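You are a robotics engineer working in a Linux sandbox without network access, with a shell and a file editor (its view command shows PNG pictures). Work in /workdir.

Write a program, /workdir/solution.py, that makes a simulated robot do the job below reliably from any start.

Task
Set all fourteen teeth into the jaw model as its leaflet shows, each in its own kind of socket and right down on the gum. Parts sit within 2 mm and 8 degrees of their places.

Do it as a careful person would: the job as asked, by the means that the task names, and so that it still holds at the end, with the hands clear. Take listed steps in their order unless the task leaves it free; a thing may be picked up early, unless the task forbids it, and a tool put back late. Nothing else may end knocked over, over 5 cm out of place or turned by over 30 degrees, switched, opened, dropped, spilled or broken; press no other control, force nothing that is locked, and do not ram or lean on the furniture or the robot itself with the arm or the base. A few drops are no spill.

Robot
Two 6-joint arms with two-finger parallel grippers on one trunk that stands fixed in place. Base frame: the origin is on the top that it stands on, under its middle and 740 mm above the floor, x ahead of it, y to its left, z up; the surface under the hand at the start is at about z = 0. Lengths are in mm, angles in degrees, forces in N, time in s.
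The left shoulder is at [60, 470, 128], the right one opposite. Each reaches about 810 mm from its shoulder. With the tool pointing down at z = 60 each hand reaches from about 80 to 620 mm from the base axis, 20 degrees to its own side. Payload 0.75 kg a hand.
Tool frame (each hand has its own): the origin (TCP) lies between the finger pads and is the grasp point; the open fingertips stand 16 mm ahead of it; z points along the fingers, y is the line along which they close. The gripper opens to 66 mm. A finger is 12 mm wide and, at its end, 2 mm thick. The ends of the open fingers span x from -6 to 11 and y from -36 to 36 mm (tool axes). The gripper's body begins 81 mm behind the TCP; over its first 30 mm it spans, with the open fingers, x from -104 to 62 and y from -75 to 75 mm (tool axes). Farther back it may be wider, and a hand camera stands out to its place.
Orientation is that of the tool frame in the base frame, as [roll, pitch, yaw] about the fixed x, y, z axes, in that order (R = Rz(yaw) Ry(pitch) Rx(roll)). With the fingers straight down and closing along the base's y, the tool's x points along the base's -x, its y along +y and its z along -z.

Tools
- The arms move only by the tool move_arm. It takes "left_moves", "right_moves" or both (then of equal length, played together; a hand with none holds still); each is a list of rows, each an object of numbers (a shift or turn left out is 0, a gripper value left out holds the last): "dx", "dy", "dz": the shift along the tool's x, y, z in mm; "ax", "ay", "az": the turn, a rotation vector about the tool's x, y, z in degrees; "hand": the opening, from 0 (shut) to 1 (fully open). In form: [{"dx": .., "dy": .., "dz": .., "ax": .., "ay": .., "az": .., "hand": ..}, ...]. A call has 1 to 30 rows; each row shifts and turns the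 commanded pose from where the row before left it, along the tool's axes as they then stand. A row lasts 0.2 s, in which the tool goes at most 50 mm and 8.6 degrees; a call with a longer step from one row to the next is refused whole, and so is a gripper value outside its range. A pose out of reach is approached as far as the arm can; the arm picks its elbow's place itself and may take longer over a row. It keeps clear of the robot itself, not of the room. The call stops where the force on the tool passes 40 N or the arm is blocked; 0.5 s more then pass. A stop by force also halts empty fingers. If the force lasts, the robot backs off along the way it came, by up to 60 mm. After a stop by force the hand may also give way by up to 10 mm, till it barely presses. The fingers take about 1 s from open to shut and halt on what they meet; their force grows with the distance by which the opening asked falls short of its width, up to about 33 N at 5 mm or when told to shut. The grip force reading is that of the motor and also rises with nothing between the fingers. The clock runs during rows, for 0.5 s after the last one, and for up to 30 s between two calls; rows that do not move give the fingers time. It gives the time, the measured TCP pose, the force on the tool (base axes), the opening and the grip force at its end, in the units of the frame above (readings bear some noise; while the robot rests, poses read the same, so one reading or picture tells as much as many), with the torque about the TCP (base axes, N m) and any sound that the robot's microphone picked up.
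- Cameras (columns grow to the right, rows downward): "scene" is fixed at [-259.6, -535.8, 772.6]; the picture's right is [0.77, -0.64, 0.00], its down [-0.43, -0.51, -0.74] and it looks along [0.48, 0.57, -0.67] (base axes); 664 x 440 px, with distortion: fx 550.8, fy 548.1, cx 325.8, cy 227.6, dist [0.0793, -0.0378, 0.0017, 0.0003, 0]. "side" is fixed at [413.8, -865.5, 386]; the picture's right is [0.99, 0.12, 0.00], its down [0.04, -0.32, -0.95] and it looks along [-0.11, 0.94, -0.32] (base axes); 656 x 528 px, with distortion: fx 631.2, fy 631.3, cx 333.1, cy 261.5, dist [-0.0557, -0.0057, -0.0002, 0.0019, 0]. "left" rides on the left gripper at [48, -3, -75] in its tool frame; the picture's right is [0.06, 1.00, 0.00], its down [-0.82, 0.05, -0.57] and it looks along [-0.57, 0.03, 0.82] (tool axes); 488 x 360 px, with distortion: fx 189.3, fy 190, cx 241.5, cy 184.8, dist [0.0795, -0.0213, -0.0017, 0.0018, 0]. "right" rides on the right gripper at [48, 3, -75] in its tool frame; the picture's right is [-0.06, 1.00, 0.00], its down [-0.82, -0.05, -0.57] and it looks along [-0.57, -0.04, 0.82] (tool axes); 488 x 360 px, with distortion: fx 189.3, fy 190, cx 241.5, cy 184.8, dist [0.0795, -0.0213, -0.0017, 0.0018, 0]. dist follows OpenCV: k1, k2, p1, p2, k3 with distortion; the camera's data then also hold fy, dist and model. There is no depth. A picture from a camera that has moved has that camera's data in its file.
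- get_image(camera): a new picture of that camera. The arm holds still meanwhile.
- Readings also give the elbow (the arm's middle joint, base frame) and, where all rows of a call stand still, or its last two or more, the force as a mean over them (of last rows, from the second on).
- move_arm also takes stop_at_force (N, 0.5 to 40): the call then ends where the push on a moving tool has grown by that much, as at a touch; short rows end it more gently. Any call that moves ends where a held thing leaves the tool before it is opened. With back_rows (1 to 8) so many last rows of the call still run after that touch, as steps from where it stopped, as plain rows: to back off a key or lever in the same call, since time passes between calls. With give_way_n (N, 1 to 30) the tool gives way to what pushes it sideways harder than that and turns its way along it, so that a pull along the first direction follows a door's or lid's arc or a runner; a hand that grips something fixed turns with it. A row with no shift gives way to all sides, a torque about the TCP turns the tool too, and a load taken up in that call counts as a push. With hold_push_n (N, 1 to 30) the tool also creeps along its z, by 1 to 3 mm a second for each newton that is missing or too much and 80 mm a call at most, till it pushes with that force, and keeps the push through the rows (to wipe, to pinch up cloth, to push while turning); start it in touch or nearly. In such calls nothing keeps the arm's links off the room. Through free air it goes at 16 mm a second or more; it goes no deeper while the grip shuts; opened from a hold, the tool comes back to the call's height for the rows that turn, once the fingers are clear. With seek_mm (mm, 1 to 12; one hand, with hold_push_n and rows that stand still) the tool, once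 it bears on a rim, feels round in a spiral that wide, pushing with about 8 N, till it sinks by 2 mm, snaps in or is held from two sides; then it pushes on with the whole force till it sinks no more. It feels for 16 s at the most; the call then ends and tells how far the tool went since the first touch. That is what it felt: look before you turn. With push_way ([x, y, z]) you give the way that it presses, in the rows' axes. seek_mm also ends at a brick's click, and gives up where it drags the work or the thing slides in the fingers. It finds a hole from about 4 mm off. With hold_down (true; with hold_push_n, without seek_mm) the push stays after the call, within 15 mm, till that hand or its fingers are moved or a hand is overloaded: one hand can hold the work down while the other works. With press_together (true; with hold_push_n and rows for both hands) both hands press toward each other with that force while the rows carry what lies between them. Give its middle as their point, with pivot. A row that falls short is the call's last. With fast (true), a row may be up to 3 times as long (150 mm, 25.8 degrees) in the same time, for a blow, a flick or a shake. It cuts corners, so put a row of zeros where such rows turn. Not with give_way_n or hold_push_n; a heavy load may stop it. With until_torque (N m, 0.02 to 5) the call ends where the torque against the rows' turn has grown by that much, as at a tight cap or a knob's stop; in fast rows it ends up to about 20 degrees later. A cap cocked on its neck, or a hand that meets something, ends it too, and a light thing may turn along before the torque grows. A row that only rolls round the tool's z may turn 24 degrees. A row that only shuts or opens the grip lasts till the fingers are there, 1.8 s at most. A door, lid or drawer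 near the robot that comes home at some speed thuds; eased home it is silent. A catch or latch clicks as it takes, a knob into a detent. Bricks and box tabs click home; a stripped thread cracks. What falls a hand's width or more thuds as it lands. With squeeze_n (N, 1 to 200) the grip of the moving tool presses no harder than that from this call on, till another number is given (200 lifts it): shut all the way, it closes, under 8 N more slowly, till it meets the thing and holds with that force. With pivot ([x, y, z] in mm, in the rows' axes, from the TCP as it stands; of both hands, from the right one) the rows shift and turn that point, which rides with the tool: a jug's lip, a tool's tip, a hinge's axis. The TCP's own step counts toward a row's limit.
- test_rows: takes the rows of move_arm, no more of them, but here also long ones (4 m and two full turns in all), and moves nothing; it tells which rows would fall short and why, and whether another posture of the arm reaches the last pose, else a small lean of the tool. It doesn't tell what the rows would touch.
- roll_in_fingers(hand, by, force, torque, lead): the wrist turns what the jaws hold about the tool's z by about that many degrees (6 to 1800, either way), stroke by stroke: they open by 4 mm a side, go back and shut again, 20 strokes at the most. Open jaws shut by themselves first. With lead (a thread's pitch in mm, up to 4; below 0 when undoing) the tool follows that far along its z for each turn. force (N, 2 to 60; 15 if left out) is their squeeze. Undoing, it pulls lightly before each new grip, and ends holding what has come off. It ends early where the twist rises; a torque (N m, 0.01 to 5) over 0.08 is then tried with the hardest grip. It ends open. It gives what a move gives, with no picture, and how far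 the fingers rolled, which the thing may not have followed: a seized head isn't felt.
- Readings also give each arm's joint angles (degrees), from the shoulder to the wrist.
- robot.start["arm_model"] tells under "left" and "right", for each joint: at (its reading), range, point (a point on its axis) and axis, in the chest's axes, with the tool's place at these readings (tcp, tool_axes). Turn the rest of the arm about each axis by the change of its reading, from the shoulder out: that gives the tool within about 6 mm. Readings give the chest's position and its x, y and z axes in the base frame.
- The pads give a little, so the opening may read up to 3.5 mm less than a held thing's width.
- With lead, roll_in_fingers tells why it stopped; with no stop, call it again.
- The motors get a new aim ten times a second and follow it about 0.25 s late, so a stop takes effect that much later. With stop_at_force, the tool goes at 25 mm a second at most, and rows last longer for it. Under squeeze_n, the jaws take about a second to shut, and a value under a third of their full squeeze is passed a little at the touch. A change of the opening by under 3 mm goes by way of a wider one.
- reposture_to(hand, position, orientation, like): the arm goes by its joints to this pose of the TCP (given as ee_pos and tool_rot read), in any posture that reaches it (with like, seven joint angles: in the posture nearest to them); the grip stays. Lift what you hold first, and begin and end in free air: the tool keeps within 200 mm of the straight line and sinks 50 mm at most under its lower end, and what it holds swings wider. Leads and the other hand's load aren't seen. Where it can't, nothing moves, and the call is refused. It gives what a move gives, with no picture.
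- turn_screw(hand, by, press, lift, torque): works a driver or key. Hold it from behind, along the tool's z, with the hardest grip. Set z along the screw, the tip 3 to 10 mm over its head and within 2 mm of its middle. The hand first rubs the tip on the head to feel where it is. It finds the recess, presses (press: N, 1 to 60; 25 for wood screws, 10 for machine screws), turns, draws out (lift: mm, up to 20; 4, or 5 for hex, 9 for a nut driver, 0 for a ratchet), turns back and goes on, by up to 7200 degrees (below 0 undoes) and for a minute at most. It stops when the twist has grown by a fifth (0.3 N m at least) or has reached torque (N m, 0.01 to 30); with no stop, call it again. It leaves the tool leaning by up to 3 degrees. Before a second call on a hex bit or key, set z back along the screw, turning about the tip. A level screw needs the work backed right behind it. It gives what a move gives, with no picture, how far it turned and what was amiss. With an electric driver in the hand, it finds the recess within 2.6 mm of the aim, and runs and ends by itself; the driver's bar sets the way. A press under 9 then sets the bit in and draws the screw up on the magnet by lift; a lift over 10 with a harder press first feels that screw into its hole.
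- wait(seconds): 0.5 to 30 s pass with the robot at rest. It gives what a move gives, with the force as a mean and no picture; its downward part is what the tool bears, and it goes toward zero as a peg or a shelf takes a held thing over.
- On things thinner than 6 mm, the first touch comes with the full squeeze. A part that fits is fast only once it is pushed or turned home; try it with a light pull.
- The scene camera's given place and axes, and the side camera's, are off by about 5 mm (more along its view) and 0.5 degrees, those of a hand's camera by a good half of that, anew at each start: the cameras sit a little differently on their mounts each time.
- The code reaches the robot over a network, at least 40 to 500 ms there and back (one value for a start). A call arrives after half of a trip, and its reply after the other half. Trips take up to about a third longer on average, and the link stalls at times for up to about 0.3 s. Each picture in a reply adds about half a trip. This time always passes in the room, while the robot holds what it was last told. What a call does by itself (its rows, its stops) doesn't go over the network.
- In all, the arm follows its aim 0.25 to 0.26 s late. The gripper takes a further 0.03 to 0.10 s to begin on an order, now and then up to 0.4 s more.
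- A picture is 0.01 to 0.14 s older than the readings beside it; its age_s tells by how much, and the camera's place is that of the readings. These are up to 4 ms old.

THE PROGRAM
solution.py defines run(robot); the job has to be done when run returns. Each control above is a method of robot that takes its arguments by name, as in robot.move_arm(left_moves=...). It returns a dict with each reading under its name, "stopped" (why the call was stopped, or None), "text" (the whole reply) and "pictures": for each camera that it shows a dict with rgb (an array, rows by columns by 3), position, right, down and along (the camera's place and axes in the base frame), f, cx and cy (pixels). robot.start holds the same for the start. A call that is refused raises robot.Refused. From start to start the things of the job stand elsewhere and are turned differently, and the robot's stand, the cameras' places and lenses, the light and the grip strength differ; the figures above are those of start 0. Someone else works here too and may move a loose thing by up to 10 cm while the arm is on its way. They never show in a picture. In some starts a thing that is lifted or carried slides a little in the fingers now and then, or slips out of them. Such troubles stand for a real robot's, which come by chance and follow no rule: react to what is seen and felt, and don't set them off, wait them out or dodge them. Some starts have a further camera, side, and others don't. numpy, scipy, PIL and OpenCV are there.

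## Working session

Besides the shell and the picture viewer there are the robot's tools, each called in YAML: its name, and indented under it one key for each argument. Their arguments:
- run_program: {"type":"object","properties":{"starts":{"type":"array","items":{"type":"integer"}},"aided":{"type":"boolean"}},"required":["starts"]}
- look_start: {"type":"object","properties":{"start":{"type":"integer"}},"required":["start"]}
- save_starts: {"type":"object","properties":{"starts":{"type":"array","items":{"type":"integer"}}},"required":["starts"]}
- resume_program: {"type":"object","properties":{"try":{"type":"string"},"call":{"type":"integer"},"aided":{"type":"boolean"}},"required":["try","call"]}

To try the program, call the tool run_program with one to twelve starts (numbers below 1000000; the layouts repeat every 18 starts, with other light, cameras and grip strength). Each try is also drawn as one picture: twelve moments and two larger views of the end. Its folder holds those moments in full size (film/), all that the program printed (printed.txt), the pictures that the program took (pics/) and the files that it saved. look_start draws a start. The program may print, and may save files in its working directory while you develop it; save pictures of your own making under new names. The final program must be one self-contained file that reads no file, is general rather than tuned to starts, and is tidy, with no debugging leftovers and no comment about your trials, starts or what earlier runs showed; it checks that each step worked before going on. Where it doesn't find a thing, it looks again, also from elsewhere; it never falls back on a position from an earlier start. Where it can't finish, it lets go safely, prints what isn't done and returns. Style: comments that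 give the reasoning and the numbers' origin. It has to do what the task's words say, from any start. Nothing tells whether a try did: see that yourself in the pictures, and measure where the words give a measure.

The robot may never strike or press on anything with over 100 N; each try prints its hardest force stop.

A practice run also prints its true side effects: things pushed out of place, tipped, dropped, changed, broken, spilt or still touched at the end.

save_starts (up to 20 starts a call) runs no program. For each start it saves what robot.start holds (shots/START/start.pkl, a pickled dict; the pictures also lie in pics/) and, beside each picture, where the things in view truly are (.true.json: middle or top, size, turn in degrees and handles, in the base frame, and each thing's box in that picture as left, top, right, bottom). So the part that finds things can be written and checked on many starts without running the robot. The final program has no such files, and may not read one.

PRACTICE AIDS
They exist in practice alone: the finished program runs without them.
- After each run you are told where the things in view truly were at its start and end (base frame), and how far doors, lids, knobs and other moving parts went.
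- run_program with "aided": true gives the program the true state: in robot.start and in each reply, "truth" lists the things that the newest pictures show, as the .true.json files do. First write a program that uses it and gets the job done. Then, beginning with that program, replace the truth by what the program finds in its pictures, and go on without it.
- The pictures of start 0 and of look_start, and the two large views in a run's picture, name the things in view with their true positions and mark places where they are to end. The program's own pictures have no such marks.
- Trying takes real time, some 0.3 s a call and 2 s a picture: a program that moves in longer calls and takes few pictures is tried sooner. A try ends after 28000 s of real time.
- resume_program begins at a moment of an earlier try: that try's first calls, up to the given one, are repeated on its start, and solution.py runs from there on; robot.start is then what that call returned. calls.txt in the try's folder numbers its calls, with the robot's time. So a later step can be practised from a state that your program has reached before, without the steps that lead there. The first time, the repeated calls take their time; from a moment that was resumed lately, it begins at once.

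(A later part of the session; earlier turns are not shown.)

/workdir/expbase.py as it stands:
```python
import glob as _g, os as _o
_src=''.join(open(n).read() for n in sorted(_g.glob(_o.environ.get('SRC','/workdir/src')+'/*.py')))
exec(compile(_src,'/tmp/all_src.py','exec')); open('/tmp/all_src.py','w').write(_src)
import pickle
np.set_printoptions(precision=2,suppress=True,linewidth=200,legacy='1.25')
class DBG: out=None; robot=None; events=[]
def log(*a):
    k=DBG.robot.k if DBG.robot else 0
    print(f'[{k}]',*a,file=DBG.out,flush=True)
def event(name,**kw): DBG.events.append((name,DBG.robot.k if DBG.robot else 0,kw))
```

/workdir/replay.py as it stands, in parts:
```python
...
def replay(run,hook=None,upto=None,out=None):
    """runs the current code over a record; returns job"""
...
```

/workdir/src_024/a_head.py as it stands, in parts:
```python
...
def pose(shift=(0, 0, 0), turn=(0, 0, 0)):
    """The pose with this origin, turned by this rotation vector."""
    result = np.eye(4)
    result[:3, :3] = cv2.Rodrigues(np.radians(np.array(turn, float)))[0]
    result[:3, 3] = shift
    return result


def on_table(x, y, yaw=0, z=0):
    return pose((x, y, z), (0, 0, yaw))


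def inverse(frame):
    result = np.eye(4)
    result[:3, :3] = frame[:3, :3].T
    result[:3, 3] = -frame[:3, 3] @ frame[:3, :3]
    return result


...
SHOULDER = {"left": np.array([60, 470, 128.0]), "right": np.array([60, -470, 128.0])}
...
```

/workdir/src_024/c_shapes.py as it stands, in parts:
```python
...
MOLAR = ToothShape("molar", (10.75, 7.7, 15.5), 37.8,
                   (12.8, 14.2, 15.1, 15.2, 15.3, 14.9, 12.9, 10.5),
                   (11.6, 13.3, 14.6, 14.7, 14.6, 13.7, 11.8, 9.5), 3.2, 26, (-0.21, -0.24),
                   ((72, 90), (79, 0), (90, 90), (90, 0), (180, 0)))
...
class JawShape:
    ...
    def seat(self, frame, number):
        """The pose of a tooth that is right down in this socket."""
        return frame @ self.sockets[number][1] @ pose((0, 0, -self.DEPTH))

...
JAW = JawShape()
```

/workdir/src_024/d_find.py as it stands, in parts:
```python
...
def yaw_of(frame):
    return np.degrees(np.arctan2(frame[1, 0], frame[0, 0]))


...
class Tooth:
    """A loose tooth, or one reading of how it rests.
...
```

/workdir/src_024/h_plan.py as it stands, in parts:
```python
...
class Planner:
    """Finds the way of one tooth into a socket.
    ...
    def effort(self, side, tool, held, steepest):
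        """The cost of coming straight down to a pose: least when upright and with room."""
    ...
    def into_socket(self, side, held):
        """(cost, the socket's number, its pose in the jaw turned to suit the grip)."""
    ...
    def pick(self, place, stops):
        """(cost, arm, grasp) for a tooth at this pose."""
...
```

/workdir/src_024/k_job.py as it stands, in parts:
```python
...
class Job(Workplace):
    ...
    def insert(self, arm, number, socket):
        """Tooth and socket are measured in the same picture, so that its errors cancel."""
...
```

run_program:
  starts: [400015,400016,400018,400021,400022,400025,400026,400028,400029,400031,400033,400034]

```text
start 400015: the program ran to its end; ended at 1057 s after 543 calls; force stops 0; side effects: none; picture: runs/026_start400015/film.png
truly, at the start (base frame, mm): jaw model base middle [298.0, 34.0, 19.0], turned -91.0 degrees; incisor tooth middle [176.0, -162.0, 23.0], turned 24.0 degrees; incisor tooth middle [123.0, -13.0, 23.0], turned -75.0 degrees; canine tooth middle [444.0, -39.0, 25.0], turned -20.0 degrees; premolar tooth middle [430.0, 21.0, 21.0], turned 148.0 degrees; premolar tooth middle [162.0, 87.0, 21.0], turned -146.0 degrees; molar tooth middle [431.0, 84.0, 21.0], turned 111.0 degrees; molar tooth middle [454.0, 169.0, 21.0], turned 126.0 degrees; incisor tooth middle [473.0, -169.0, 23.0], turned -31.0 degrees; incisor tooth middle [182.0, 264.0, 7.0], turned 165.0 degrees; canine tooth middle [443.0, -87.0, 25.0], turned 94.0 degrees; premolar tooth middle [141.0, -57.0, 21.0], turned 50.0 degrees; premolar tooth middle [455.0, 267.0, 21.0], turned 35.0 degrees; molar tooth middle [381.0, -311.0, 21.0], turned -121.0 degrees; molar tooth middle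 [117.0, 291.0, 21.0], turned -177.0 degrees; tooth rack middle [310.0, 210.0, 11.0], turned -90.0 degrees
truly, at the end (base frame, mm): jaw model base middle [298.0, 34.0, 19.0], turned -91.0 degrees; incisor tooth middle [235.0, 44.0, 42.0], turned 78.0 degrees; incisor tooth middle [240.0, 9.0, 42.0], turned -62.0 degrees; canine tooth middle [254.0, 76.0, 44.0], turned 43.0 degrees; premolar tooth middle [290.0, 98.0, 40.0], turned -160.0 degrees; premolar tooth middle [271.0, 88.0, 40.0], turned 30.0 degrees; molar tooth middle [316.0, 105.0, 40.0], turned -169.0 degrees; molar tooth middle [344.0, -43.0, 40.0], turned 177.0 degrees; incisor tooth middle [234.0, 26.0, 42.0], turned 99.0 degrees; incisor tooth middle [242.0, 60.0, 42.0], turned 59.0 degrees; canine tooth middle [252.0, -6.0, 44.0], turned 133.0 degrees; premolar tooth middle [287.0, -29.0, 40.0], turned -24.0 degrees; premolar tooth middle [268.0, -19.0, 40.0], turned -33.0 degrees; molar tooth middle [313.0, -38.0, 40.0], turned -14.0 degrees; molar tooth middle [348.0, 108.0, 40.0], turned 1.0 degrees; cooling fan middle [245.0, -405.0, 30.0], turned 0.0 degrees
Trying again: the incisor at [109.  59.  26.] is gone.
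14 of 14 teeth are set.

start 400016: the program ran to its end; ended at 813 s after 480 calls; force stops 0; side effects: none; picture: runs/026_start400016/film.png
truly, at the start (base frame, mm): jaw model base middle [303.0, 10.0, 19.0], turned -90.0 degrees; incisor tooth middle [439.0, -115.0, 23.0], turned 33.0 degrees; incisor tooth middle [221.0, -211.0, 8.0], turned -69.0 degrees; canine tooth middle [158.0, 102.0, 25.0], turned 160.0 degrees; premolar tooth middle [462.0, 133.0, 21.0], turned 38.0 degrees; premolar tooth middle [360.0, 345.0, 21.0], turned -101.0 degrees; molar tooth middle [250.0, 329.0, 21.0], turned 125.0 degrees; molar tooth middle [414.0, 330.0, 21.0], turned -140.0 degrees; incisor tooth middle [377.0, -126.0, 23.0], turned 0.0 degrees; incisor tooth middle [264.0, 140.0, 23.0], turned -3.0 degrees; canine tooth middle [185.0, -90.0, 25.0], turned 175.0 degrees; premolar tooth middle [86.0, -132.0, 21.0], turned -112.0 degrees; premolar tooth middle [319.0, 304.0, 21.0], turned 96.0 degrees; molar tooth middle [438.0, 52.0, 21.0], turned 141.0 degrees; molar tooth middle [196.0, -151.0, 21.0], turned 19.0 degrees; driver module middle [355.0, -405.0, 21.0], turned 0.0 degrees
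truly, at the end (base frame, mm): jaw model base middle [303.0, 10.0, 19.0], turned -90.0 degrees; incisor tooth middle [246.0, -15.0, 42.0], turned 120.0 degrees; incisor tooth middle [240.0, 1.0, 42.0], turned -79.0 degrees; canine tooth middle [258.0, 51.0, 44.0], turned -135.0 degrees; premolar tooth middle [295.0, 73.0, 40.0], turned 22.0 degrees; premolar tooth middle [275.0, 64.0, 40.0], turned 32.0 degrees; molar tooth middle [320.0, 81.0, 40.0], turned -167.0 degrees; molar tooth middle [351.0, 86.0, 40.0], turned 3.0 degrees; incisor tooth middle [246.0, 36.0, 42.0], turned 60.0 degrees; incisor tooth middle [240.0, 18.0, 42.0], turned 79.0 degrees; canine tooth middle [258.0, -30.0, 44.0], turned 136.0 degrees; premolar tooth middle [294.0, -54.0, 40.0], turned -23.0 degrees; premolar tooth middle [275.0, -44.0, 40.0], turned 147.0 degrees; molar tooth middle [352.0, -66.0, 40.0], turned 177.0 degrees; molar tooth middle [320.0, -61.0, 40.0], turned -13.0 degrees; cooling fan middle [245.0, -405.0, 30.0], turned 0.0 degrees
14 of 14 teeth are set.

start 400018: the program ran to its end; ended at 953 s after 491 calls; force stops 0; side effects: none; picture: runs/026_start400018/film.png
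truly, at the start (base frame, mm): jaw model base middle [304.0, -8.0, 19.0], turned -92.0 degrees; incisor tooth middle [172.0, -168.0, 23.0], turned 146.0 degrees; incisor tooth middle [430.0, -104.0, 23.0], turned -112.0 degrees; canine tooth middle [246.0, -303.0, 25.0], turned 37.0 degrees; premolar tooth middle [169.0, 249.0, 21.0], turned -155.0 degrees; premolar tooth middle [461.0, 268.0, 21.0], turned 171.0 degrees; molar tooth middle [146.0, 52.0, 21.0], turned 160.0 degrees; molar tooth middle [302.0, 306.0, 21.0], turned 174.0 degrees; incisor tooth middle [328.0, -290.0, 23.0], turned 152.0 degrees; incisor tooth middle [367.0, 323.0, 23.0], turned 33.0 degrees; canine tooth middle [437.0, -161.0, 25.0], turned -62.0 degrees; premolar tooth middle [104.0, -41.0, 21.0], turned -8.0 degrees; premolar tooth middle [448.0, -24.0, 21.0], turned 169.0 degrees; molar tooth middle [468.0, -211.0, 21.0], turned -130.0 degrees; molar tooth middle [446.0, 139.0, 21.0], turned -156.0 degrees; tooth rack middle [310.0, -190.0, 11.0], turned -90.0 degrees
truly, at the end (base frame, mm): jaw model base middle [304.0, -8.0, 19.0], turned -92.0 degrees; incisor tooth middle [247.0, -31.0, 42.0], turned -62.0 degrees; incisor tooth middle [248.0, 19.0, 42.0], turned 57.0 degrees; canine tooth middle [258.0, -47.0, 44.0], turned 133.0 degrees; premolar tooth middle [297.0, 56.0, 40.0], turned 20.0 degrees; premolar tooth middle [278.0, 47.0, 40.0], turned -150.0 degrees; molar tooth middle [350.0, -85.0, 40.0], turned -5.0 degrees; molar tooth middle [323.0, 63.0, 40.0], turned 11.0 degrees; incisor tooth middle [241.0, 3.0, 42.0], turned 78.0 degrees; incisor tooth middle [241.0, -14.0, 42.0], turned -80.0 degrees; canine tooth middle [260.0, 35.0, 44.0], turned 42.0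 degrees; premolar tooth middle [274.0, -60.0, 40.0], turned 147.0 degrees; premolar tooth middle [293.0, -71.0, 40.0], turned 157.0 degrees; molar tooth middle [319.0, -80.0, 40.0], turned 165.0 degrees; molar tooth middle [355.0, 67.0, 40.0], turned 1.0 degrees; cooling fan middle [245.0, -405.0, 30.0], turned 0.0 degrees
Trying again: the left arm stopped: out of reach.
14 of 14 teeth are set.

start 400021: the program ran to its end; ended at 826 s after 482 calls; force stops 0; side effects: none; picture: runs/026_start400021/film.png
truly, at the start (base frame, mm): jaw model base middle [303.0, 110.0, 19.0], turned -90.0 degrees; incisor tooth middle [478.0, 27.0, 23.0], turned -78.0 degrees; incisor tooth middle [136.0, -74.0, 23.0], turned -161.0 degrees; canine tooth middle [107.0, -17.0, 25.0], turned -46.0 degrees; premolar tooth middle [89.0, 227.0, 21.0], turned -51.0 degrees; premolar tooth middle [286.0, 407.0, 21.0], turned -123.0 degrees; molar tooth middle [415.0, 247.0, 21.0], turned 137.0 degrees; molar tooth middle [141.0, 205.0, 21.0], turned 62.0 degrees; incisor tooth middle [464.0, -124.0, 23.0], turned -114.0 degrees; incisor tooth middle [448.0, 173.0, 23.0], turned 49.0 degrees; canine tooth middle [445.0, -67.0, 25.0], turned 63.0 degrees; premolar tooth middle [256.0, -241.0, 21.0], turned -117.0 degrees; premolar tooth middle [462.0, 105.0, 21.0], turned -133.0 degrees; molar tooth middle [467.0, -22.0, 21.0], turned 108.0 degrees; molar tooth middle [148.0, 58.0, 21.0], turned -53.0 degrees; tooth rack middle [310.0, -90.0, 11.0], turned -90.0 degrees
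truly, at the end (base frame, mm): jaw model base middle [303.0, 110.0, 19.0], turned -90.0 degrees; incisor tooth middle [240.0, 119.0, 42.0], turned 79.0 degrees; incisor tooth middle [246.0, 135.0, 42.0], turned -120.0 degrees; canine tooth middle [258.0, 151.0, 44.0], turned -133.0 degrees; premolar tooth middle [294.0, 46.0, 40.0], turned 157.0 degrees; premolar tooth middle [275.0, 164.0, 40.0], turned 32.0 degrees; molar tooth middle [320.0, 39.0, 40.0], turned -12.0 degrees; molar tooth middle [352.0, 34.0, 40.0], turned -3.0 degrees; incisor tooth middle [240.0, 101.0, 42.0], turned -80.0 degrees; incisor tooth middle [246.0, 85.0, 42.0], turned 120.0 degrees; canine tooth middle [258.0, 70.0, 44.0], turned 136.0 degrees; premolar tooth middle [275.0, 56.0, 40.0], turned 150.0 degrees; premolar tooth middle [294.0, 174.0, 40.0], turned -158.0 degrees; molar tooth middle [320.0, 182.0, 40.0], turned -167.0 degrees; molar tooth middle [351.0, 186.0, 40.0], turned 3.0 degrees; lamp bar middle [225.0, -435.0, 5.0], turned -88.0 degrees
Trying again: the fingers missed the molar.
Trying again: the molar at [157.  57.  26.] is gone.
Trying again: no grip fits the molar at [93.  4. 24.].
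14 of 14 teeth are set.

start 400022: the program ran to its end; ended at 801 s after 442 calls; force stops 0; side effects: none; picture: runs/026_start400022/film.png
truly, at the start (base frame, mm): jaw model base middle [310.0, 24.0, 19.0], turned -89.0 degrees; incisor tooth middle [467.0, -141.0, 23.0], turned 131.0 degrees; incisor tooth middle [241.0, -306.0, 23.0], turned -78.0 degrees; canine tooth middle [59.0, -136.0, 25.0], turned 25.0 degrees; premolar tooth middle [453.0, -58.0, 21.0], turned -65.0 degrees; premolar tooth middle [448.0, 114.0, 21.0], turned 27.0 degrees; molar tooth middle [127.0, 187.0, 21.0], turned -82.0 degrees; molar tooth middle [85.0, 133.0, 21.0], turned 92.0 degrees; incisor tooth middle [131.0, -172.0, 23.0], turned 131.0 degrees; incisor tooth middle [365.0, 347.0, 23.0], turned 53.0 degrees; canine tooth middle [171.0, -78.0, 25.0], turned 179.0 degrees; premolar tooth middle [237.0, -166.0, 21.0], turned -65.0 degrees; premolar tooth middle [465.0, 62.0, 21.0], turned -148.0 degrees; molar tooth middle [167.0, 128.0, 21.0], turned -148.0 degrees; molar tooth middle [483.0, 328.0, 21.0], turned 71.0 degrees; tooth rack middle [321.0, -194.0, 11.0], turned -67.0 degrees
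truly, at the end (base frame, mm): jaw model base middle [310.0, 24.0, 19.0], turned -89.0 degrees; incisor tooth middle [252.0, 48.0, 42.0], turned -118.0 degrees; incisor tooth middle [247.0, 31.0, 42.0], turned -100.0 degrees; canine tooth middle [266.0, -18.0, 44.0], turned 137.0 degrees; premolar tooth middle [300.0, 87.0, 40.0], turned 24.0 degrees; premolar tooth middle [281.0, 77.0, 40.0], turned 34.0 degrees; molar tooth middle [357.0, 101.0, 40.0], turned 4.0 degrees; molar tooth middle [329.0, -47.0, 40.0], turned -11.0 degrees; incisor tooth middle [247.0, 14.0, 42.0], turned 102.0 degrees; incisor tooth middle [254.0, -3.0, 42.0], turned -59.0 degrees; canine tooth middle [264.0, 63.0, 44.0], turned 46.0 degrees; premolar tooth middle [283.0, -31.0, 40.0], turned 150.0 degrees; premolar tooth middle [303.0, -40.0, 40.0], turned 160.0 degrees; molar tooth middle [360.0, -50.0, 40.0], turned 178.0 degrees; molar tooth middle [325.0, 96.0, 40.0], turned -165.0 degrees; cooling fan middle [245.0, -405.0, 30.0], turned 0.0 degrees
14 of 14 teeth are set.

start 400025: the program ran to its end; ended at 914 s after 444 calls; force stops 0; side effects: none; picture: runs/026_start400025/film.png
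truly, at the start (base frame, mm): jaw model base middle [273.0, 4.0, 19.0], turned -88.0 degrees; incisor tooth middle [145.0, -112.0, 23.0], turned -101.0 degrees; incisor tooth middle [114.0, -31.0, 23.0], turned -63.0 degrees; canine tooth middle [457.0, -144.0, 25.0], turned 39.0 degrees; premolar tooth middle [211.0, 345.0, 21.0], turned 178.0 degrees; premolar tooth middle [582.0, 240.0, 21.0], turned -22.0 degrees; molar tooth middle [433.0, -28.0, 21.0], turned 157.0 degrees; molar tooth middle [67.0, 127.0, 21.0], turned -152.0 degrees; incisor tooth middle [281.0, -276.0, 23.0], turned -41.0 degrees; incisor tooth middle [172.0, 148.0, 23.0], turned 81.0 degrees; canine tooth middle [477.0, 43.0, 25.0], turned 152.0 degrees; premolar tooth middle [232.0, -307.0, 21.0], turned 62.0 degrees; premolar tooth middle [451.0, 131.0, 21.0], turned -21.0 degrees; molar tooth middle [171.0, -279.0, 21.0], turned -69.0 degrees; molar tooth middle [379.0, 338.0, 21.0], turned -55.0 degrees; tooth rack middle [310.0, -190.0, 11.0], turned -90.0 degrees
truly, at the end (base frame, mm): jaw model base middle [273.0, 4.0, 19.0], turned -88.0 degrees; incisor tooth middle [217.0, -23.0, 42.0], turned -58.0 degrees; incisor tooth middle [210.0, 11.0, 42.0], turned 82.0 degrees; canine tooth middle [226.0, 43.0, 44.0], turned 47.0 degrees; premolar tooth middle [243.0, 57.0, 40.0], turned -146.0 degrees; premolar tooth middle [261.0, 67.0, 40.0], turned 25.0 degrees; molar tooth middle [324.0, -69.0, 40.0], turned -1.0 degrees; molar tooth middle [318.0, 82.0, 40.0], turned -175.0 degrees; incisor tooth middle [210.0, -7.0, 42.0], turned 103.0 degrees; incisor tooth middle [215.0, 28.0, 42.0], turned -117.0 degrees; canine tooth middle [230.0, -38.0, 44.0], turned 138.0 degrees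; premolar tooth middle [247.0, -50.0, 40.0], turned 149.0 degrees; premolar tooth middle [267.0, -59.0, 40.0], turned -21.0 degrees; molar tooth middle [292.0, -66.0, 40.0], turned -11.0 degrees; molar tooth middle [287.0, 77.0, 40.0], turned 15.0 degrees; cooling fan middle [245.0, -405.0, 30.0], turned 0.0 degrees
14 of 14 teeth are set.

start 400026: the program ran to its end; ended at 1426 s after 942 calls; force stops 0; side effects: none; picture: runs/026_start400026/film.png
truly, at the start (base frame, mm): jaw model base middle [266.0, 31.0, 19.0], turned -89.0 degrees; incisor tooth middle [441.0, -253.0, 23.0], turned -57.0 degrees; incisor tooth middle [230.0, -112.0, 8.0], turned 31.0 degrees; canine tooth middle [444.0, 188.0, 25.0], turned -63.0 degrees; premolar tooth middle [416.0, 367.0, 21.0], turned -138.0 degrees; premolar tooth middle [94.0, 18.0, 21.0], turned -64.0 degrees; molar tooth middle [281.0, 368.0, 21.0], turned 85.0 degrees; molar tooth middle [455.0, 267.0, 21.0], turned 79.0 degrees; incisor tooth middle [279.0, 176.0, 23.0], turned -101.0 degrees; incisor tooth middle [93.0, 279.0, 23.0], turned 134.0 degrees; canine tooth middle [139.0, -109.0, 25.0], turned -98.0 degrees; premolar tooth middle [200.0, -280.0, 21.0], turned -14.0 degrees; premolar tooth middle [225.0, 182.0, 21.0], turned -179.0 degrees; molar tooth middle [449.0, 19.0, 21.0], turned 124.0 degrees; molar tooth middle [29.0, 137.0, 21.0], turned -79.0 degrees; lens holder middle [428.0, -480.0, 5.0], turned -89.0 degrees
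truly, at the end (base frame, mm): jaw model base middle [266.0, 31.0, 19.0], turned -89.0 degrees; incisor tooth middle [203.0, 21.0, 42.0], turned 102.0 degrees; incisor tooth middle [203.0, 39.0, 42.0], turned 80.0 degrees; canine tooth middle [222.0, -11.0, 44.0], turned 136.0 degrees; premolar tooth middle [239.0, -23.0, 40.0], turned 149.0 degrees; premolar tooth middle [257.0, 94.0, 40.0], turned -157.0 degrees; molar tooth middle [285.0, -40.0, 40.0], turned 168.0 degrees; molar tooth middle [313.0, 107.0, 40.0], turned -176.0 degrees; incisor tooth middle [210.0, 5.0, 42.0], turned 120.0 degrees; incisor tooth middle [209.0, 56.0, 42.0], turned 61.0 degrees; canine tooth middle [221.0, 71.0, 44.0], turned -134.0 degrees; premolar tooth middle [259.0, -32.0, 40.0], turned -22.0 degrees; premolar tooth middle [238.0, 84.0, 40.0], turned 33.0 degrees; molar tooth middle [282.0, 103.0, 40.0], turned -167.0 degrees; molar tooth middle [105.0, 117.0, 21.0], turned -83.0 degrees; cooling fan middle [245.0, -355.0, 30.0], turned 0.0 degrees
 again: no grip fits the molar at [104. 120.  24.].
Trying again: no grip fits the molar at [103. 120.  24.].
Trying again: no grip fits the molar at [104. 120.  25.].
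Trying again: no grip fits the molar at [104. 120.  24.].
Trying again: no grip fits the molar at [104. 120.  25.].
Trying again: no grip fits the molar at [104. 120.  24.].
Trying again: no grip fits the molar at [104. 120.  24.].
Trying again: no grip fits the molar at [104. 120.  24.].
Trying again: no grip fits the molar at [104. 120.  24.].
Trying again: no grip fits the molar at [105. 120.  24.].
Trying again: no grip fits the molar at [104. 120.  24.].
Trying again: no grip fits the molar at [105. 118.  24.].
Trying again: no grip fits the molar at [104. 120.  24.].
Trying again: no grip fits the molar at [104. 120.  25.].
Trying again: no grip fits the molar at [104. 120.  24.].
Trying again: no grip fits the molar at [105. 120.  24.].
Trying again: no grip fits the molar at [104. 119.  25.].
Trying again: no grip fits the molar at [104. 118.  24.].
Trying again: no grip fits the molar at [103. 120.  24.].
Trying again: no grip fits the molar at [104. 120.  24.].
Trying again: no grip fits the molar at [106. 119.  25.].
Trying again: no grip fits the molar at [106. 118.  24.].
Trying again: no grip fits the molar at [106. 119.  24.].
Trying again: no grip fits the molar at [105. 118.  25.].
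Trying again: no grip fits the molar at [105. 118.  25.].
Trying again: no grip fits the molar at [106. 119.  24.].
Trying again: no grip fits the molar at [105. 118.  25.].
Trying again: no grip fits the molar at [106. 119.  24.].
Trying again: no grip fits the molar at [104. 118.  25.].
Trying again: no grip fits the molar at [106. 118.  25.].
Trying again: no grip fits the molar at [106. 117.  24.].
Trying again: no grip fits the molar at [105. 118.  25.].
Trying again: no grip fits the molar at [106. 118.  24.].
Trying again: no grip fits the molar at [106. 119.  24.].
Trying again: no grip fits the molar at [106. 118.  24.].
Trying again: no grip fits the molar at [105. 119.  25.].
Trying again: no grip fits the molar at [106. 118.  25.].
Trying again: no grip fits the molar at [106. 118.  25.].
Trying again: no grip fits the molar at [106. 118.  25.].
Trying again: no grip fits the molar at [106. 117.  24.].
Trying again: no grip fits the molar at [106. 119.  24.].
Trying again: no grip fits the molar at [105. 119.  25.].
Not done: the molar for socket 13 is not set.
13 of 14 teeth are set.

start 400028: the program ran to its end; ended at 826 s after 493 calls; force stops 0; side effects: none; picture: runs/026_start400028/film.png
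truly, at the start (base frame, mm): jaw model base middle [170.0, 60.0, 19.0], turned -80.0 degrees; incisor tooth middle [363.0, 7.0, 23.0], turned -84.0 degrees; incisor tooth middle [416.0, 41.0, 23.0], turned 23.0 degrees; canine tooth middle [335.0, 122.0, 25.0], turned -11.0 degrees; premolar tooth middle [505.0, 372.0, 21.0], turned 172.0 degrees; premolar tooth middle [454.0, 108.0, 21.0], turned -5.0 degrees; molar tooth middle [384.0, 367.0, 21.0], turned -29.0 degrees; molar tooth middle [215.0, 395.0, 21.0], turned 17.0 degrees; incisor tooth middle [192.0, -202.0, 23.0], turned -110.0 degrees; incisor tooth middle [445.0, -12.0, 23.0], turned 172.0 degrees; canine tooth middle [363.0, -46.0, 25.0], turned -43.0 degrees; premolar tooth middle [307.0, 55.0, 21.0], turned -172.0 degrees; premolar tooth middle [351.0, 187.0, 21.0], turned -159.0 degrees; molar tooth middle [341.0, -254.0, 21.0], turned 47.0 degrees; molar tooth middle [507.0, 291.0, 21.0], turned 95.0 degrees; lens holder middle [428.0, -480.0, 5.0], turned -89.0 degrees
truly, at the end (base frame, mm): jaw model base middle [170.0, 60.0, 19.0], turned -79.0 degrees; incisor tooth middle [118.0, 25.0, 42.0], turned 133.0 degrees; incisor tooth middle [106.0, 57.0, 42.0], turned -91.0 degrees; canine tooth middle [118.0, 92.0, 44.0], turned 55.0 degrees; premolar tooth middle [151.0, 2.0, 40.0], turned 160.0 degrees; premolar tooth middle [149.0, 121.0, 40.0], turned 34.0 degrees; molar tooth middle [173.0, 134.0, 40.0], turned 23.0 degrees; molar tooth middle [231.0, -5.0, 40.0], turned 8.0 degrees; incisor tooth middle [109.0, 75.0, 42.0], turned -110.0 degrees; incisor tooth middle [109.0, 40.0, 42.0], turned 110.0 degrees; canine tooth middle [132.0, 12.0, 44.0], turned 146.0 degrees; premolar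 tooth middle [173.0, -4.0, 40.0], turned 168.0 degrees; premolar tooth middle [132.0, 108.0, 40.0], turned 42.0 degrees; molar tooth middle [199.0, -7.0, 40.0], turned 178.0 degrees; molar tooth middle [203.0, 143.0, 40.0], turned 13.0 degrees; cooling fan middle [245.0, -355.0, 30.0], turned 0.0 degrees
Trying again: the molar is not where it was seen.
Trying again: the molar at [217. 395.  24.] is gone.
Trying again: the left arm stopped: out of reach.
Trying again: the left arm stopped: out of reach.
14 of 14 teeth are set.

start 400029: the program ran to its end; ended at 766 s after 440 calls; force stops 0; side effects: none; picture: runs/026_start400029/film.png
truly, at the start (base frame, mm): jaw model base middle [303.0, 10.0, 19.0], turned -90.0 degrees; incisor tooth middle [376.0, -303.0, 23.0], turned -109.0 degrees; incisor tooth middle [320.0, -260.0, 23.0], turned -126.0 degrees; canine tooth middle [117.0, -11.0, 25.0], turned -66.0 degrees; premolar tooth middle [340.0, 334.0, 21.0], turned 74.0 degrees; premolar tooth middle [450.0, 220.0, 21.0], turned -104.0 degrees; molar tooth middle [172.0, -66.0, 21.0], turned 76.0 degrees; molar tooth middle [89.0, 285.0, 21.0], turned 71.0 degrees; incisor tooth middle [457.0, -84.0, 23.0], turned -99.0 degrees; incisor tooth middle [467.0, 317.0, 23.0], turned -122.0 degrees; canine tooth middle [479.0, -2.0, 25.0], turned -117.0 degrees; premolar tooth middle [513.0, -230.0, 21.0], turned -112.0 degrees; premolar tooth middle [500.0, 271.0, 21.0], turned -180.0 degrees; molar tooth middle [154.0, -273.0, 21.0], turned -127.0 degrees; molar tooth middle [144.0, 243.0, 21.0], turned -31.0 degrees; tooth rack middle [310.0, -190.0, 11.0], turned -90.0 degrees
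truly, at the end (base frame, mm): jaw model base middle [303.0, 10.0, 19.0], turned -90.0 degrees; incisor tooth middle [240.0, 1.0, 42.0], turned 100.0 degrees; incisor tooth middle [246.0, -15.0, 42.0], turned 120.0 degrees; canine tooth middle [258.0, -31.0, 44.0], turned 136.0 degrees; premolar tooth middle [275.0, 63.0, 40.0], turned -148.0 degrees; premolar tooth middle [294.0, 74.0, 40.0], turned -158.0 degrees; molar tooth middle [320.0, -61.0, 40.0], turned -13.0 degrees; molar tooth middle [320.0, 81.0, 40.0], turned 13.0 degrees; incisor tooth middle [240.0, 19.0, 42.0], turned 80.0 degrees; incisor tooth middle [246.0, 35.0, 42.0], turned -120.0 degrees; canine tooth middle [258.0, 50.0, 44.0], turned -135.0 degrees; premolar tooth middle [294.0, -54.0, 40.0], turned -22.0 degrees; premolar tooth middle [275.0, -44.0, 40.0], turned 150.0 degrees; molar tooth middle [352.0, -65.0, 40.0], turned 177.0 degrees; molar tooth middle [352.0, 86.0, 40.0], turned -177.0 degrees; cooling fan middle [245.0, -405.0, 30.0], turned 0.0 degrees
14 of 14 teeth are set.

start 400031: the program ran to its end; ended at 744 s after 420 calls; force stops 0; side effects: none; picture: runs/026_start400031/film.png
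truly, at the start (base frame, mm): jaw model base middle [261.0, -7.0, 19.0], turned -91.0 degrees; incisor tooth middle [388.0, -6.0, 23.0], turned 86.0 degrees; incisor tooth middle [335.0, -283.0, 23.0], turned 35.0 degrees; canine tooth middle [69.0, -137.0, 25.0], turned -45.0 degrees; premolar tooth middle [79.0, -34.0, 21.0], turned 159.0 degrees; premolar tooth middle [348.0, 294.0, 21.0], turned -16.0 degrees; molar tooth middle [327.0, 132.0, 21.0], turned -87.0 degrees; molar tooth middle [412.0, 52.0, 21.0], turned 157.0 degrees; incisor tooth middle [119.0, -283.0, 23.0], turned 46.0 degrees; incisor tooth middle [306.0, 347.0, 23.0], turned 71.0 degrees; canine tooth middle [122.0, -149.0, 25.0], turned -17.0 degrees; premolar tooth middle [99.0, -220.0, 21.0], turned -54.0 degrees; premolar tooth middle [98.0, 216.0, 21.0], turned 87.0 degrees; molar tooth middle [414.0, -193.0, 21.0], turned 52.0 degrees; molar tooth middle [110.0, 57.0, 21.0], turned -170.0 degrees; driver module middle [305.0, -405.0, 21.0], turned 0.0 degrees
truly, at the end (base frame, mm): jaw model base middle [261.0, -7.0, 19.0], turned -91.0 degrees; incisor tooth middle [198.0, 3.0, 42.0], turned -102.0 degrees; incisor tooth middle [205.0, 20.0, 42.0], turned 59.0 degrees; canine tooth middle [215.0, -47.0, 44.0], turned 134.0 degrees; premolar tooth middle [254.0, 56.0, 40.0], turned 21.0 degrees; premolar tooth middle [234.0, 47.0, 40.0], turned 31.0 degrees; molar tooth middle [280.0, 64.0, 40.0], turned 11.0 degrees; molar tooth middle [311.0, 68.0, 40.0], turned -178.0 degrees; incisor tooth middle [203.0, -31.0, 42.0], turned 118.0 degrees; incisor tooth middle [198.0, -15.0, 42.0], turned -80.0 degrees; canine tooth middle [217.0, 34.0, 44.0], turned -137.0 degrees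; premolar tooth middle [251.0, -70.0, 40.0], turned 158.0 degrees; premolar tooth middle [232.0, -60.0, 40.0], turned -33.0 degrees; molar tooth middle [307.0, -84.0, 40.0], turned -3.0 degrees; molar tooth middle [276.0, -79.0, 40.0], turned -13.0 degrees; cooling fan middle [195.0, -405.0, 30.0], turned 0.0 degrees
14 of 14 teeth are set.

start 400033: the program ran to its end; ended at 1004 s after 508 calls; force stops 0; side effects: none; picture: runs/026_start400033/film.png
truly, at the start (base frame, mm): jaw model base middle [298.0, 34.0, 19.0], turned -91.0 degrees; incisor tooth middle [176.0, -162.0, 23.0], turned 24.0 degrees; incisor tooth middle [123.0, -13.0, 23.0], turned -75.0 degrees; canine tooth middle [444.0, -38.0, 25.0], turned -20.0 degrees; premolar tooth middle [430.0, 21.0, 21.0], turned 148.0 degrees; premolar tooth middle [162.0, 87.0, 21.0], turned -146.0 degrees; molar tooth middle [431.0, 84.0, 21.0], turned 111.0 degrees; molar tooth middle [454.0, 169.0, 21.0], turned 126.0 degrees; incisor tooth middle [473.0, -169.0, 23.0], turned -31.0 degrees; incisor tooth middle [182.0, 264.0, 7.0], turned 165.0 degrees; canine tooth middle [443.0, -87.0, 25.0], turned 94.0 degrees; premolar tooth middle [142.0, -57.0, 21.0], turned 50.0 degrees; premolar tooth middle [455.0, 267.0, 21.0], turned 35.0 degrees; molar tooth middle [381.0, -310.0, 21.0], turned -121.0 degrees; molar tooth middle [117.0, 291.0, 21.0], turned -177.0 degrees; tooth rack middle [310.0, -190.0, 11.0], turned -90.0 degrees
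truly, at the end (base frame, mm): jaw model base middle [298.0, 34.0, 19.0], turned -91.0 degrees; incisor tooth middle [234.0, 27.0, 42.0], turned -81.0 degrees; incisor tooth middle [242.0, 61.0, 42.0], turned -121.0 degrees; canine tooth middle [254.0, 76.0, 44.0], turned 43.0 degrees; premolar tooth middle [288.0, -30.0, 40.0], turned 157.0 degrees; premolar tooth middle [291.0, 98.0, 40.0], turned 21.0 degrees; molar tooth middle [316.0, 105.0, 40.0], turned -169.0 degrees; molar tooth middle [345.0, -43.0, 40.0], turned 176.0 degrees; incisor tooth middle [240.0, 10.0, 42.0], turned -62.0 degrees; incisor tooth middle [235.0, 44.0, 42.0], turned -102.0 degrees; canine tooth middle [252.0, -6.0, 44.0], turned -47.0 degrees; premolar tooth middle [268.0, -19.0, 40.0], turned 146.0 degrees; premolar tooth middle [271.0, 88.0, 40.0], turned 31.0 degrees; molar tooth middle [313.0, -38.0, 40.0], turned 166.0 degrees; molar tooth middle [348.0, 108.0, 40.0], turned -178.0 degrees; cooling fan middle [245.0, -405.0, 30.0], turned 0.0 degrees
14 of 14 teeth are set.

start 400034: the program ran to its end; ended at 910 s after 476 calls; force stops 0; side effects: none; picture: runs/026_start400034/film.png
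truly, at the start (base frame, mm): jaw model base middle [303.0, 10.0, 19.0], turned -90.0 degrees; incisor tooth middle [439.0, -115.0, 23.0], turned 33.0 degrees; incisor tooth middle [221.0, -211.0, 8.0], turned -69.0 degrees; canine tooth middle [158.0, 102.0, 25.0], turned 160.0 degrees; premolar tooth middle [462.0, 133.0, 21.0], turned 38.0 degrees; premolar tooth middle [360.0, 345.0, 21.0], turned -101.0 degrees; molar tooth middle [250.0, 329.0, 21.0], turned 125.0 degrees; molar tooth middle [414.0, 330.0, 21.0], turned -140.0 degrees; incisor tooth middle [377.0, -126.0, 23.0], turned 0.0 degrees; incisor tooth middle [264.0, 140.0, 23.0], turned -3.0 degrees; canine tooth middle [185.0, -90.0, 25.0], turned 175.0 degrees; premolar tooth middle [86.0, -132.0, 21.0], turned -112.0 degrees; premolar tooth middle [319.0, 304.0, 21.0], turned 96.0 degrees; molar tooth middle [438.0, 52.0, 21.0], turned 141.0 degrees; molar tooth middle [196.0, -151.0, 21.0], turned 19.0 degrees; driver module middle [355.0, -405.0, 21.0], turned 0.0 degrees
truly, at the end (base frame, mm): jaw model base middle [303.0, 10.0, 19.0], turned -90.0 degrees; incisor tooth middle [246.0, 36.0, 42.0], turned 60.0 degrees; incisor tooth middle [240.0, 19.0, 42.0], turned 79.0 degrees; canine tooth middle [258.0, 50.0, 44.0], turned 45.0 degrees; premolar tooth middle [294.0, 73.0, 40.0], turned 23.0 degrees; premolar tooth middle [275.0, 64.0, 40.0], turned 32.0 degrees; molar tooth middle [352.0, -66.0, 40.0], turned -3.0 degrees; molar tooth middle [352.0, 86.0, 40.0], turned -177.0 degrees; incisor tooth middle [246.0, -16.0, 42.0], turned -60.0 degrees; incisor tooth middle [240.0, 1.0, 42.0], turned -80.0 degrees; canine tooth middle [258.0, -31.0, 44.0], turned -45.0 degrees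; premolar tooth middle [294.0, -54.0, 40.0], turned -22.0 degrees; premolar tooth middle [275.0, -44.0, 40.0], turned 147.0 degrees; molar tooth middle [320.0, 82.0, 40.0], turned -167.0 degrees; molar tooth middle [320.0, -61.0, 40.0], turned -12.0 degrees; cooling fan middle [245.0, -405.0, 30.0], turned 0.0 degrees
Trying again: the molar is not where it was seen.
Trying again: the molar at [252. 330.  25.] is gone.
14 of 14 teeth are set.
```

```bash
cd /workdir; uniq -c runs/026_start400026/printed.txt | head -14; wc -l runs/026_start400026/printed.txt; cat dev_solution.py; cat replay.py
```

```text
      1 Trying again: the molar at [ 25. 138.  23.] is gone.
      1 Trying again: no grip fits the molar at [103. 115.  25.].
      1 Trying again: no grip fits the molar at [106. 118.  25.].
      2 Trying again: no grip fits the molar at [103. 118.  25.].
      1 Trying again: no grip fits the molar at [104. 119.  25.].
      1 Trying again: no grip fits the molar at [105. 118.  24.].
      2 Trying again: no grip fits the molar at [104. 118.  24.].
      1 Trying again: no grip fits the molar at [103. 119.  25.].
      1 Trying again: no grip fits the molar at [103. 119.  24.].
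      4 Trying again: no grip fits the molar at [104. 118.  24.].
      1 Trying again: no grip fits the molar at [104. 119.  24.].
      1 Trying again: no grip fits the molar at [104. 118.  24.].
      1 Trying again: no grip fits the molar at [104. 118.  25.].
      3 Trying again: no grip fits the molar at [103. 119.  24.].
109 runs/026_start400026/printed.txt
import sys; sys.path.insert(0,'/workdir')
import expbase as E, pickle, time, traceback
from rec import Rec
def run(robot):
    robot=Rec(robot); E.DBG.robot=robot; E.DBG.out=open('log.txt','w'); E.DBG.events=[]; t=time.process_time(); said=[]
    def pr(*a): E.log('PRINT',*a); said.append(' '.join(map(str,a)))
    E.print=lambda *a,**k: print(*a,**k) if 'file' in k else pr(*a)
    open('src.txt','w').write(E._src)
    try: E.run(robot)
    except Exception: traceback.print_exc(file=E.DBG.out); print(traceback.format_exc()[-400:])
    finally: pickle.dump(E.DBG.events,open('events.pkl','wb')); E.DBG.out.flush()
    print('calls',robot.k,'cpu',round(time.process_time()-t),'misses',open('log.txt').read().count('MISS'),'troubles',len(said)); print('\n'.join(s[:110] for s in said[:5]+said[5:][-1:]))
import sys,glob; sys.path.insert(0,'/workdir')
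import expbase as E, rec, os
from expbase import *
def replay(run,hook=None,upto=None,out=None):
    """runs the current code over a record; returns job"""
    run=glob.glob(f'/workdir/runs/{run}')[0]
    robot=rec.Rec(None,run+'/rec.pkl',out=None); E.DBG.robot=robot; E.DBG.out=out or open(os.devnull,'w'); E.DBG.events=[]
    if upto: robot.old=robot.old[:upto+1]
    job=E.Job(robot)
    if hook: hook(job,robot)
    try: job.work()
    except rec.End as e: pass
    return job,robot
```

View /workdir/runs/026_start400026/film.png

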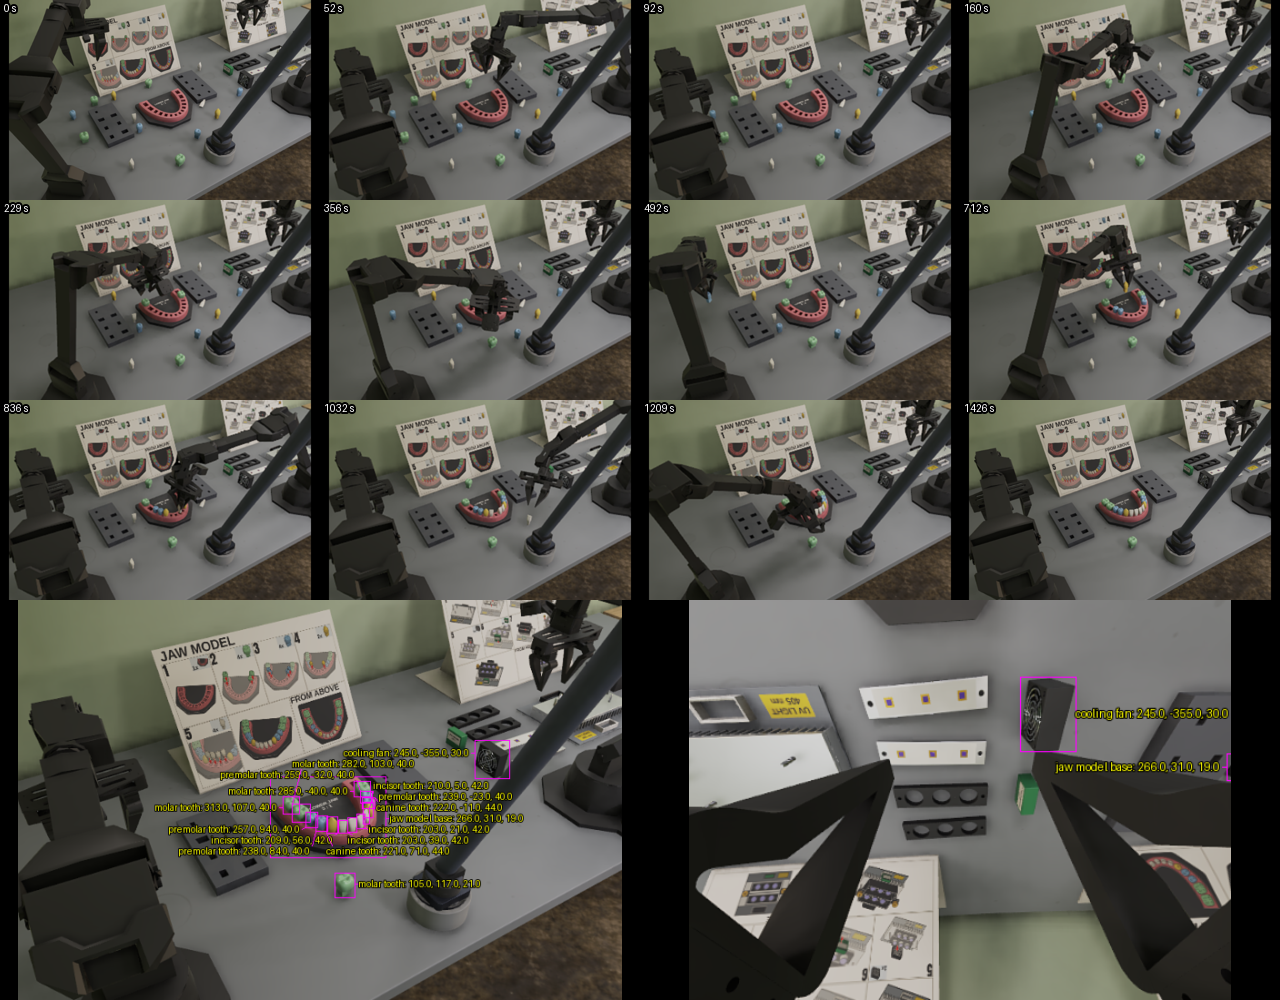

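```bash
cd /workdir && cat > t30.py <<'EOF'
from replay import *
import pickle
job,robot=replay('023_start1020',upto=76)
room=job.room
print('leaflet',room.leaflet[:2,3],yaw_of(room.leaflet),'racks',[(r[:2,3],round(yaw_of(r))) for r in room.racks])
room.jaw=on_table(266,31,-89)@on_table(0,2,0)
for n in (10,11,12,13): print(n,JAW.seat(room.jaw,n)[:3,3].round())
room.filled={10,11,13}
room.loose=[t for t in room.loose if t.kind is not MOLAR]
t=Tooth(MOLAR,on_table(105,117,-83)); room.loose.append(t)
for slack in (0,3):
    p=Planner(room,t,[],slack)
    print('spots',np.array(p.spots)[:,:2].astype(int).tolist())
    for stops in (0,1,2,-1):
        r=p.pick(t.pose,stops); print(slack,stops,r[:2])
    for side in SHOULDER:
        print(side,'pick',sum(p.effort(side,t.pose@g,inverse(g),58)<np.inf for g in p.grasps),
          'socket',[(i,round(p.into_socket(side,inverse(g))[0],1)) for i,g in enumerate(p.grasps) if p.into_socket(side,inverse(g))[0]<np.inf])
EOF
python t30.py
```

```text
leaflet [497.  15.] 2.0 racks [(array([312., 258.]), 0), (array([ 342., -153.]), -4)]
10 [284. -40.  21.]
11 [282. 103.  21.]
12 [316. -44.  21.]
13 [313. 108.  21.]
spots [[425, 0], [425, 60], [125, -45], [110, 90], [305, 30], [425, 120], [140, 135], [440, -60], [140, -180], [110, 180], [140, 15], [140, 225], [110, -225], [185, -150]]
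0 0 (3.496052941813476, 'right')
0 1 (0.400000120741827, 'left')
0 2 (0.6000001207418271, 'left')
0 -1 (0.2, 'left')
left pick 12 socket [(10, 3.8), (11, 2.0), (13, 2.0), (14, 4.4), (34, 3.8), (35, 2.0), (37, 2.0), (38, 4.4)]
right pick 1 socket [(10, 3.8), (11, 2.0), (12, 0.0), (13, 1.9), (14, 3.7), (34, 3.8), (35, 2.0), (36, 0.0), (37, 1.9), (38, 3.7)]
spots [[425, 0], [425, 60], [125, -45], [110, 90], [305, 30], [425, 120], [140, 135], [440, -60], [140, -180], [110, 180], [140, 15], [140, 225], [110, -225], [185, -150]]
3 0 (3.496052941813476, 'right')
3 1 (0.400000120741827, 'left')
3 2 (0.6000001207418271, 'left')
3 -1 (0.2, 'left')
left pick 13 socket [(10, 3.8), (11, 2.0), (13, 2.0), (14, 4.4), (34, 3.8), (35, 2.0), (37, 2.0), (38, 4.4)]
right pick 1 socket [(10, 3.8), (11, 2.0), (12, 0.0), (13, 1.9), (14, 3.7), (34, 3.8), (35, 2.0), (36, 0.0), (37, 1.9), (38, 3.7)]
```

```bash
cd /workdir && cat > solution.py <<'EOF'
import sys; sys.path.insert(0,'/workdir')
import expbase as E, dev_solution
def run(robot):
    old=E.Job.fetch
    def fetch(self,tooth,aside=False):
        if tooth.failures>=3: raise SystemError('enough')
        return old(self,tooth,aside)
    E.Job.fetch=fetch
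    dev_solution.run(robot)
EOF
```

```text
(no output)
```

run_program:
  starts: [400026]
  aided: true

```text
start 400026: the program ran to its end; ended at 942 s after 484 calls; force stops 0; side effects: none; picture: runs/027_start400026/film.png
truly, at the start (base frame, mm): jaw model base middle [266.0, 31.0, 19.0], turned -89.0 degrees; incisor tooth middle [441.0, -253.0, 23.0], turned -57.0 degrees; incisor tooth middle [230.0, -112.0, 8.0], turned 31.0 degrees; canine tooth middle [444.0, 188.0, 25.0], turned -63.0 degrees; premolar tooth middle [416.0, 367.0, 21.0], turned -138.0 degrees; premolar tooth middle [94.0, 18.0, 21.0], turned -64.0 degrees; molar tooth middle [281.0, 368.0, 21.0], turned 85.0 degrees; molar tooth middle [455.0, 267.0, 21.0], turned 79.0 degrees; incisor tooth middle [279.0, 176.0, 23.0], turned -101.0 degrees; incisor tooth middle [93.0, 279.0, 23.0], turned 134.0 degrees; canine tooth middle [139.0, -109.0, 25.0], turned -98.0 degrees; premolar tooth middle [200.0, -280.0, 21.0], turned -14.0 degrees; premolar tooth middle [225.0, 182.0, 21.0], turned -179.0 degrees; molar tooth middle [449.0, 19.0, 21.0], turned 124.0 degrees; molar tooth middle [29.0, 137.0, 21.0], turned -79.0 degrees; lens holder middle [428.0, -480.0, 5.0], turned -89.0 degrees
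truly, at the end (base frame, mm): jaw model base middle [267.0, 31.0, 19.0], turned -89.0 degrees; incisor tooth middle [203.0, 39.0, 42.0], turned -100.0 degrees; incisor tooth middle [209.0, 56.0, 42.0], turned -119.0 degrees; canine tooth middle [222.0, -11.0, 44.0], turned -44.0 degrees; premolar tooth middle [239.0, -23.0, 40.0], turned 150.0 degrees; premolar tooth middle [257.0, 94.0, 40.0], turned 23.0 degrees; molar tooth middle [282.0, 103.0, 40.0], turned -166.0 degrees; molar tooth middle [284.0, -40.0, 40.0], turned 169.0 degrees; incisor tooth middle [203.0, 21.0, 42.0], turned 100.0 degrees; incisor tooth middle [210.0, 5.0, 42.0], turned -59.0 degrees; canine tooth middle [221.0, 71.0, 44.0], turned 45.0 degrees; premolar tooth middle [259.0, -32.0, 40.0], turned -22.0 degrees; premolar tooth middle [237.0, 84.0, 40.0], turned 33.0 degrees; molar tooth middle [316.0, -44.0, 40.0], turned 178.0 degrees; molar tooth middle [314.0, 107.0, 40.0], turned 4.0 degrees; cooling fan middle [245.0, -355.0, 30.0], turned 0.0 degrees
calls 484 cpu 44 misses 0 troubles 1
14 of 14 teeth are set.
```

```bash
cd /workdir && cp final_024.py solution.py; ls runs/026_start400026/pics | grep png | head -52 | tr '\n' ' '; ls runs/026_start400026/pics | wc -l; cat runs/026_start400026/pics/002_left.json | tr -d ' \n' | cut -c1-600; echo; grep -n -E "survey|leaflet|PRINT|misses" runs/027_start400026/log.txt | cut -c1-420; diff <(cut -d' ' -f1,4 runs/026_start400026/calls.txt) <(cut -d' ' -f1,4 runs/027_start400026/calls.txt) | head -5; sed -n '70,80p' runs/026_start400026/calls.txt | tr '\n' ';'
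```

```text
000_left.png 000_right.png 000_scene.png 000_side.png 002_left.png 003_left.png 005_right.png 007_right.png 009_right.png 012_right.png 014_right.png 017_right.png 021_left.png 023_left.png 026_left.png 028_left.png 031_left.png 033_left.png 037_right.png 040_right.png 042_right.png 045_right.png 047_right.png 050_right.png 052_right.png 055_right.png 057_right.png 060_right.png 062_right.png 065_right.png 067_right.png 071_left.png 074_left.png 076_left.png 079_left.png 081_left.png 084_left.png 086_left.png 089_left.png 091_left.png 093_left.png 097_left.png 1001_left.png 1003_left.png 102_left.png 106_left.png 110_left.png 112_left.png 122_left.png 125_left.png 131_left.png 136_left.png 750
{"position":[181.6,450.3,275.2],"right":[-0.0566,0.9983,-0.0078],"down":[0.8127,0.0506,0.5804],"along":[0.5799,0.0265,-0.8142],"f":189.3,"cx":241.5,"cy":184.8,"fy":190.0,"dist":[0.0795,-0.0213,-0.0017,0.0018,0],"model":"radial","age_s":0.026}

16:[34] misses [0.35 0.46 0.47 0.5  0.51 0.58 0.65 0.81 0.99 1.06 1.4  1.51]
17:[34] leaflet [494.  24.] 2.0
39:[75] survey 20 leaflet [494.   9.] 2.0 14 [('m', 282, 366, 0.96), ('m', 32, 138, 0.96), ('m', 458, 265, 0.95), ('m', 448, 14, 0.93), ('p', 419, 365, 0.95), ('p', 91, 16, 0.94), ('p', 198, -285, 0.95), ('p', 227, 178, 0.93), ('c', 442, 186, 0.96), ('c', 135, -112, 0.9), ('i', 442, -250, 0.96), ('i', 88, 277, 0.95), ('i', 276, 179, 0.95), ('i', 225, -110, 0.83)]
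327:[484] PRINT 14 of 14 teeth are set.
81,82c81,82
< 81 get_image
< 82 move_arm
---
> 81 move_arm
70 118.7 s move_arm;71 118.9 s get_image;72 121.2 s move_arm;73 121.5 s get_image;74 124.8 s move_arm;75 125.1 s get_image;76 137.6 s move_arm;77 137.8 s get_image;78 139.3 s move_arm;79 144.0 s move_arm;80 146.4 s move_arm;
```

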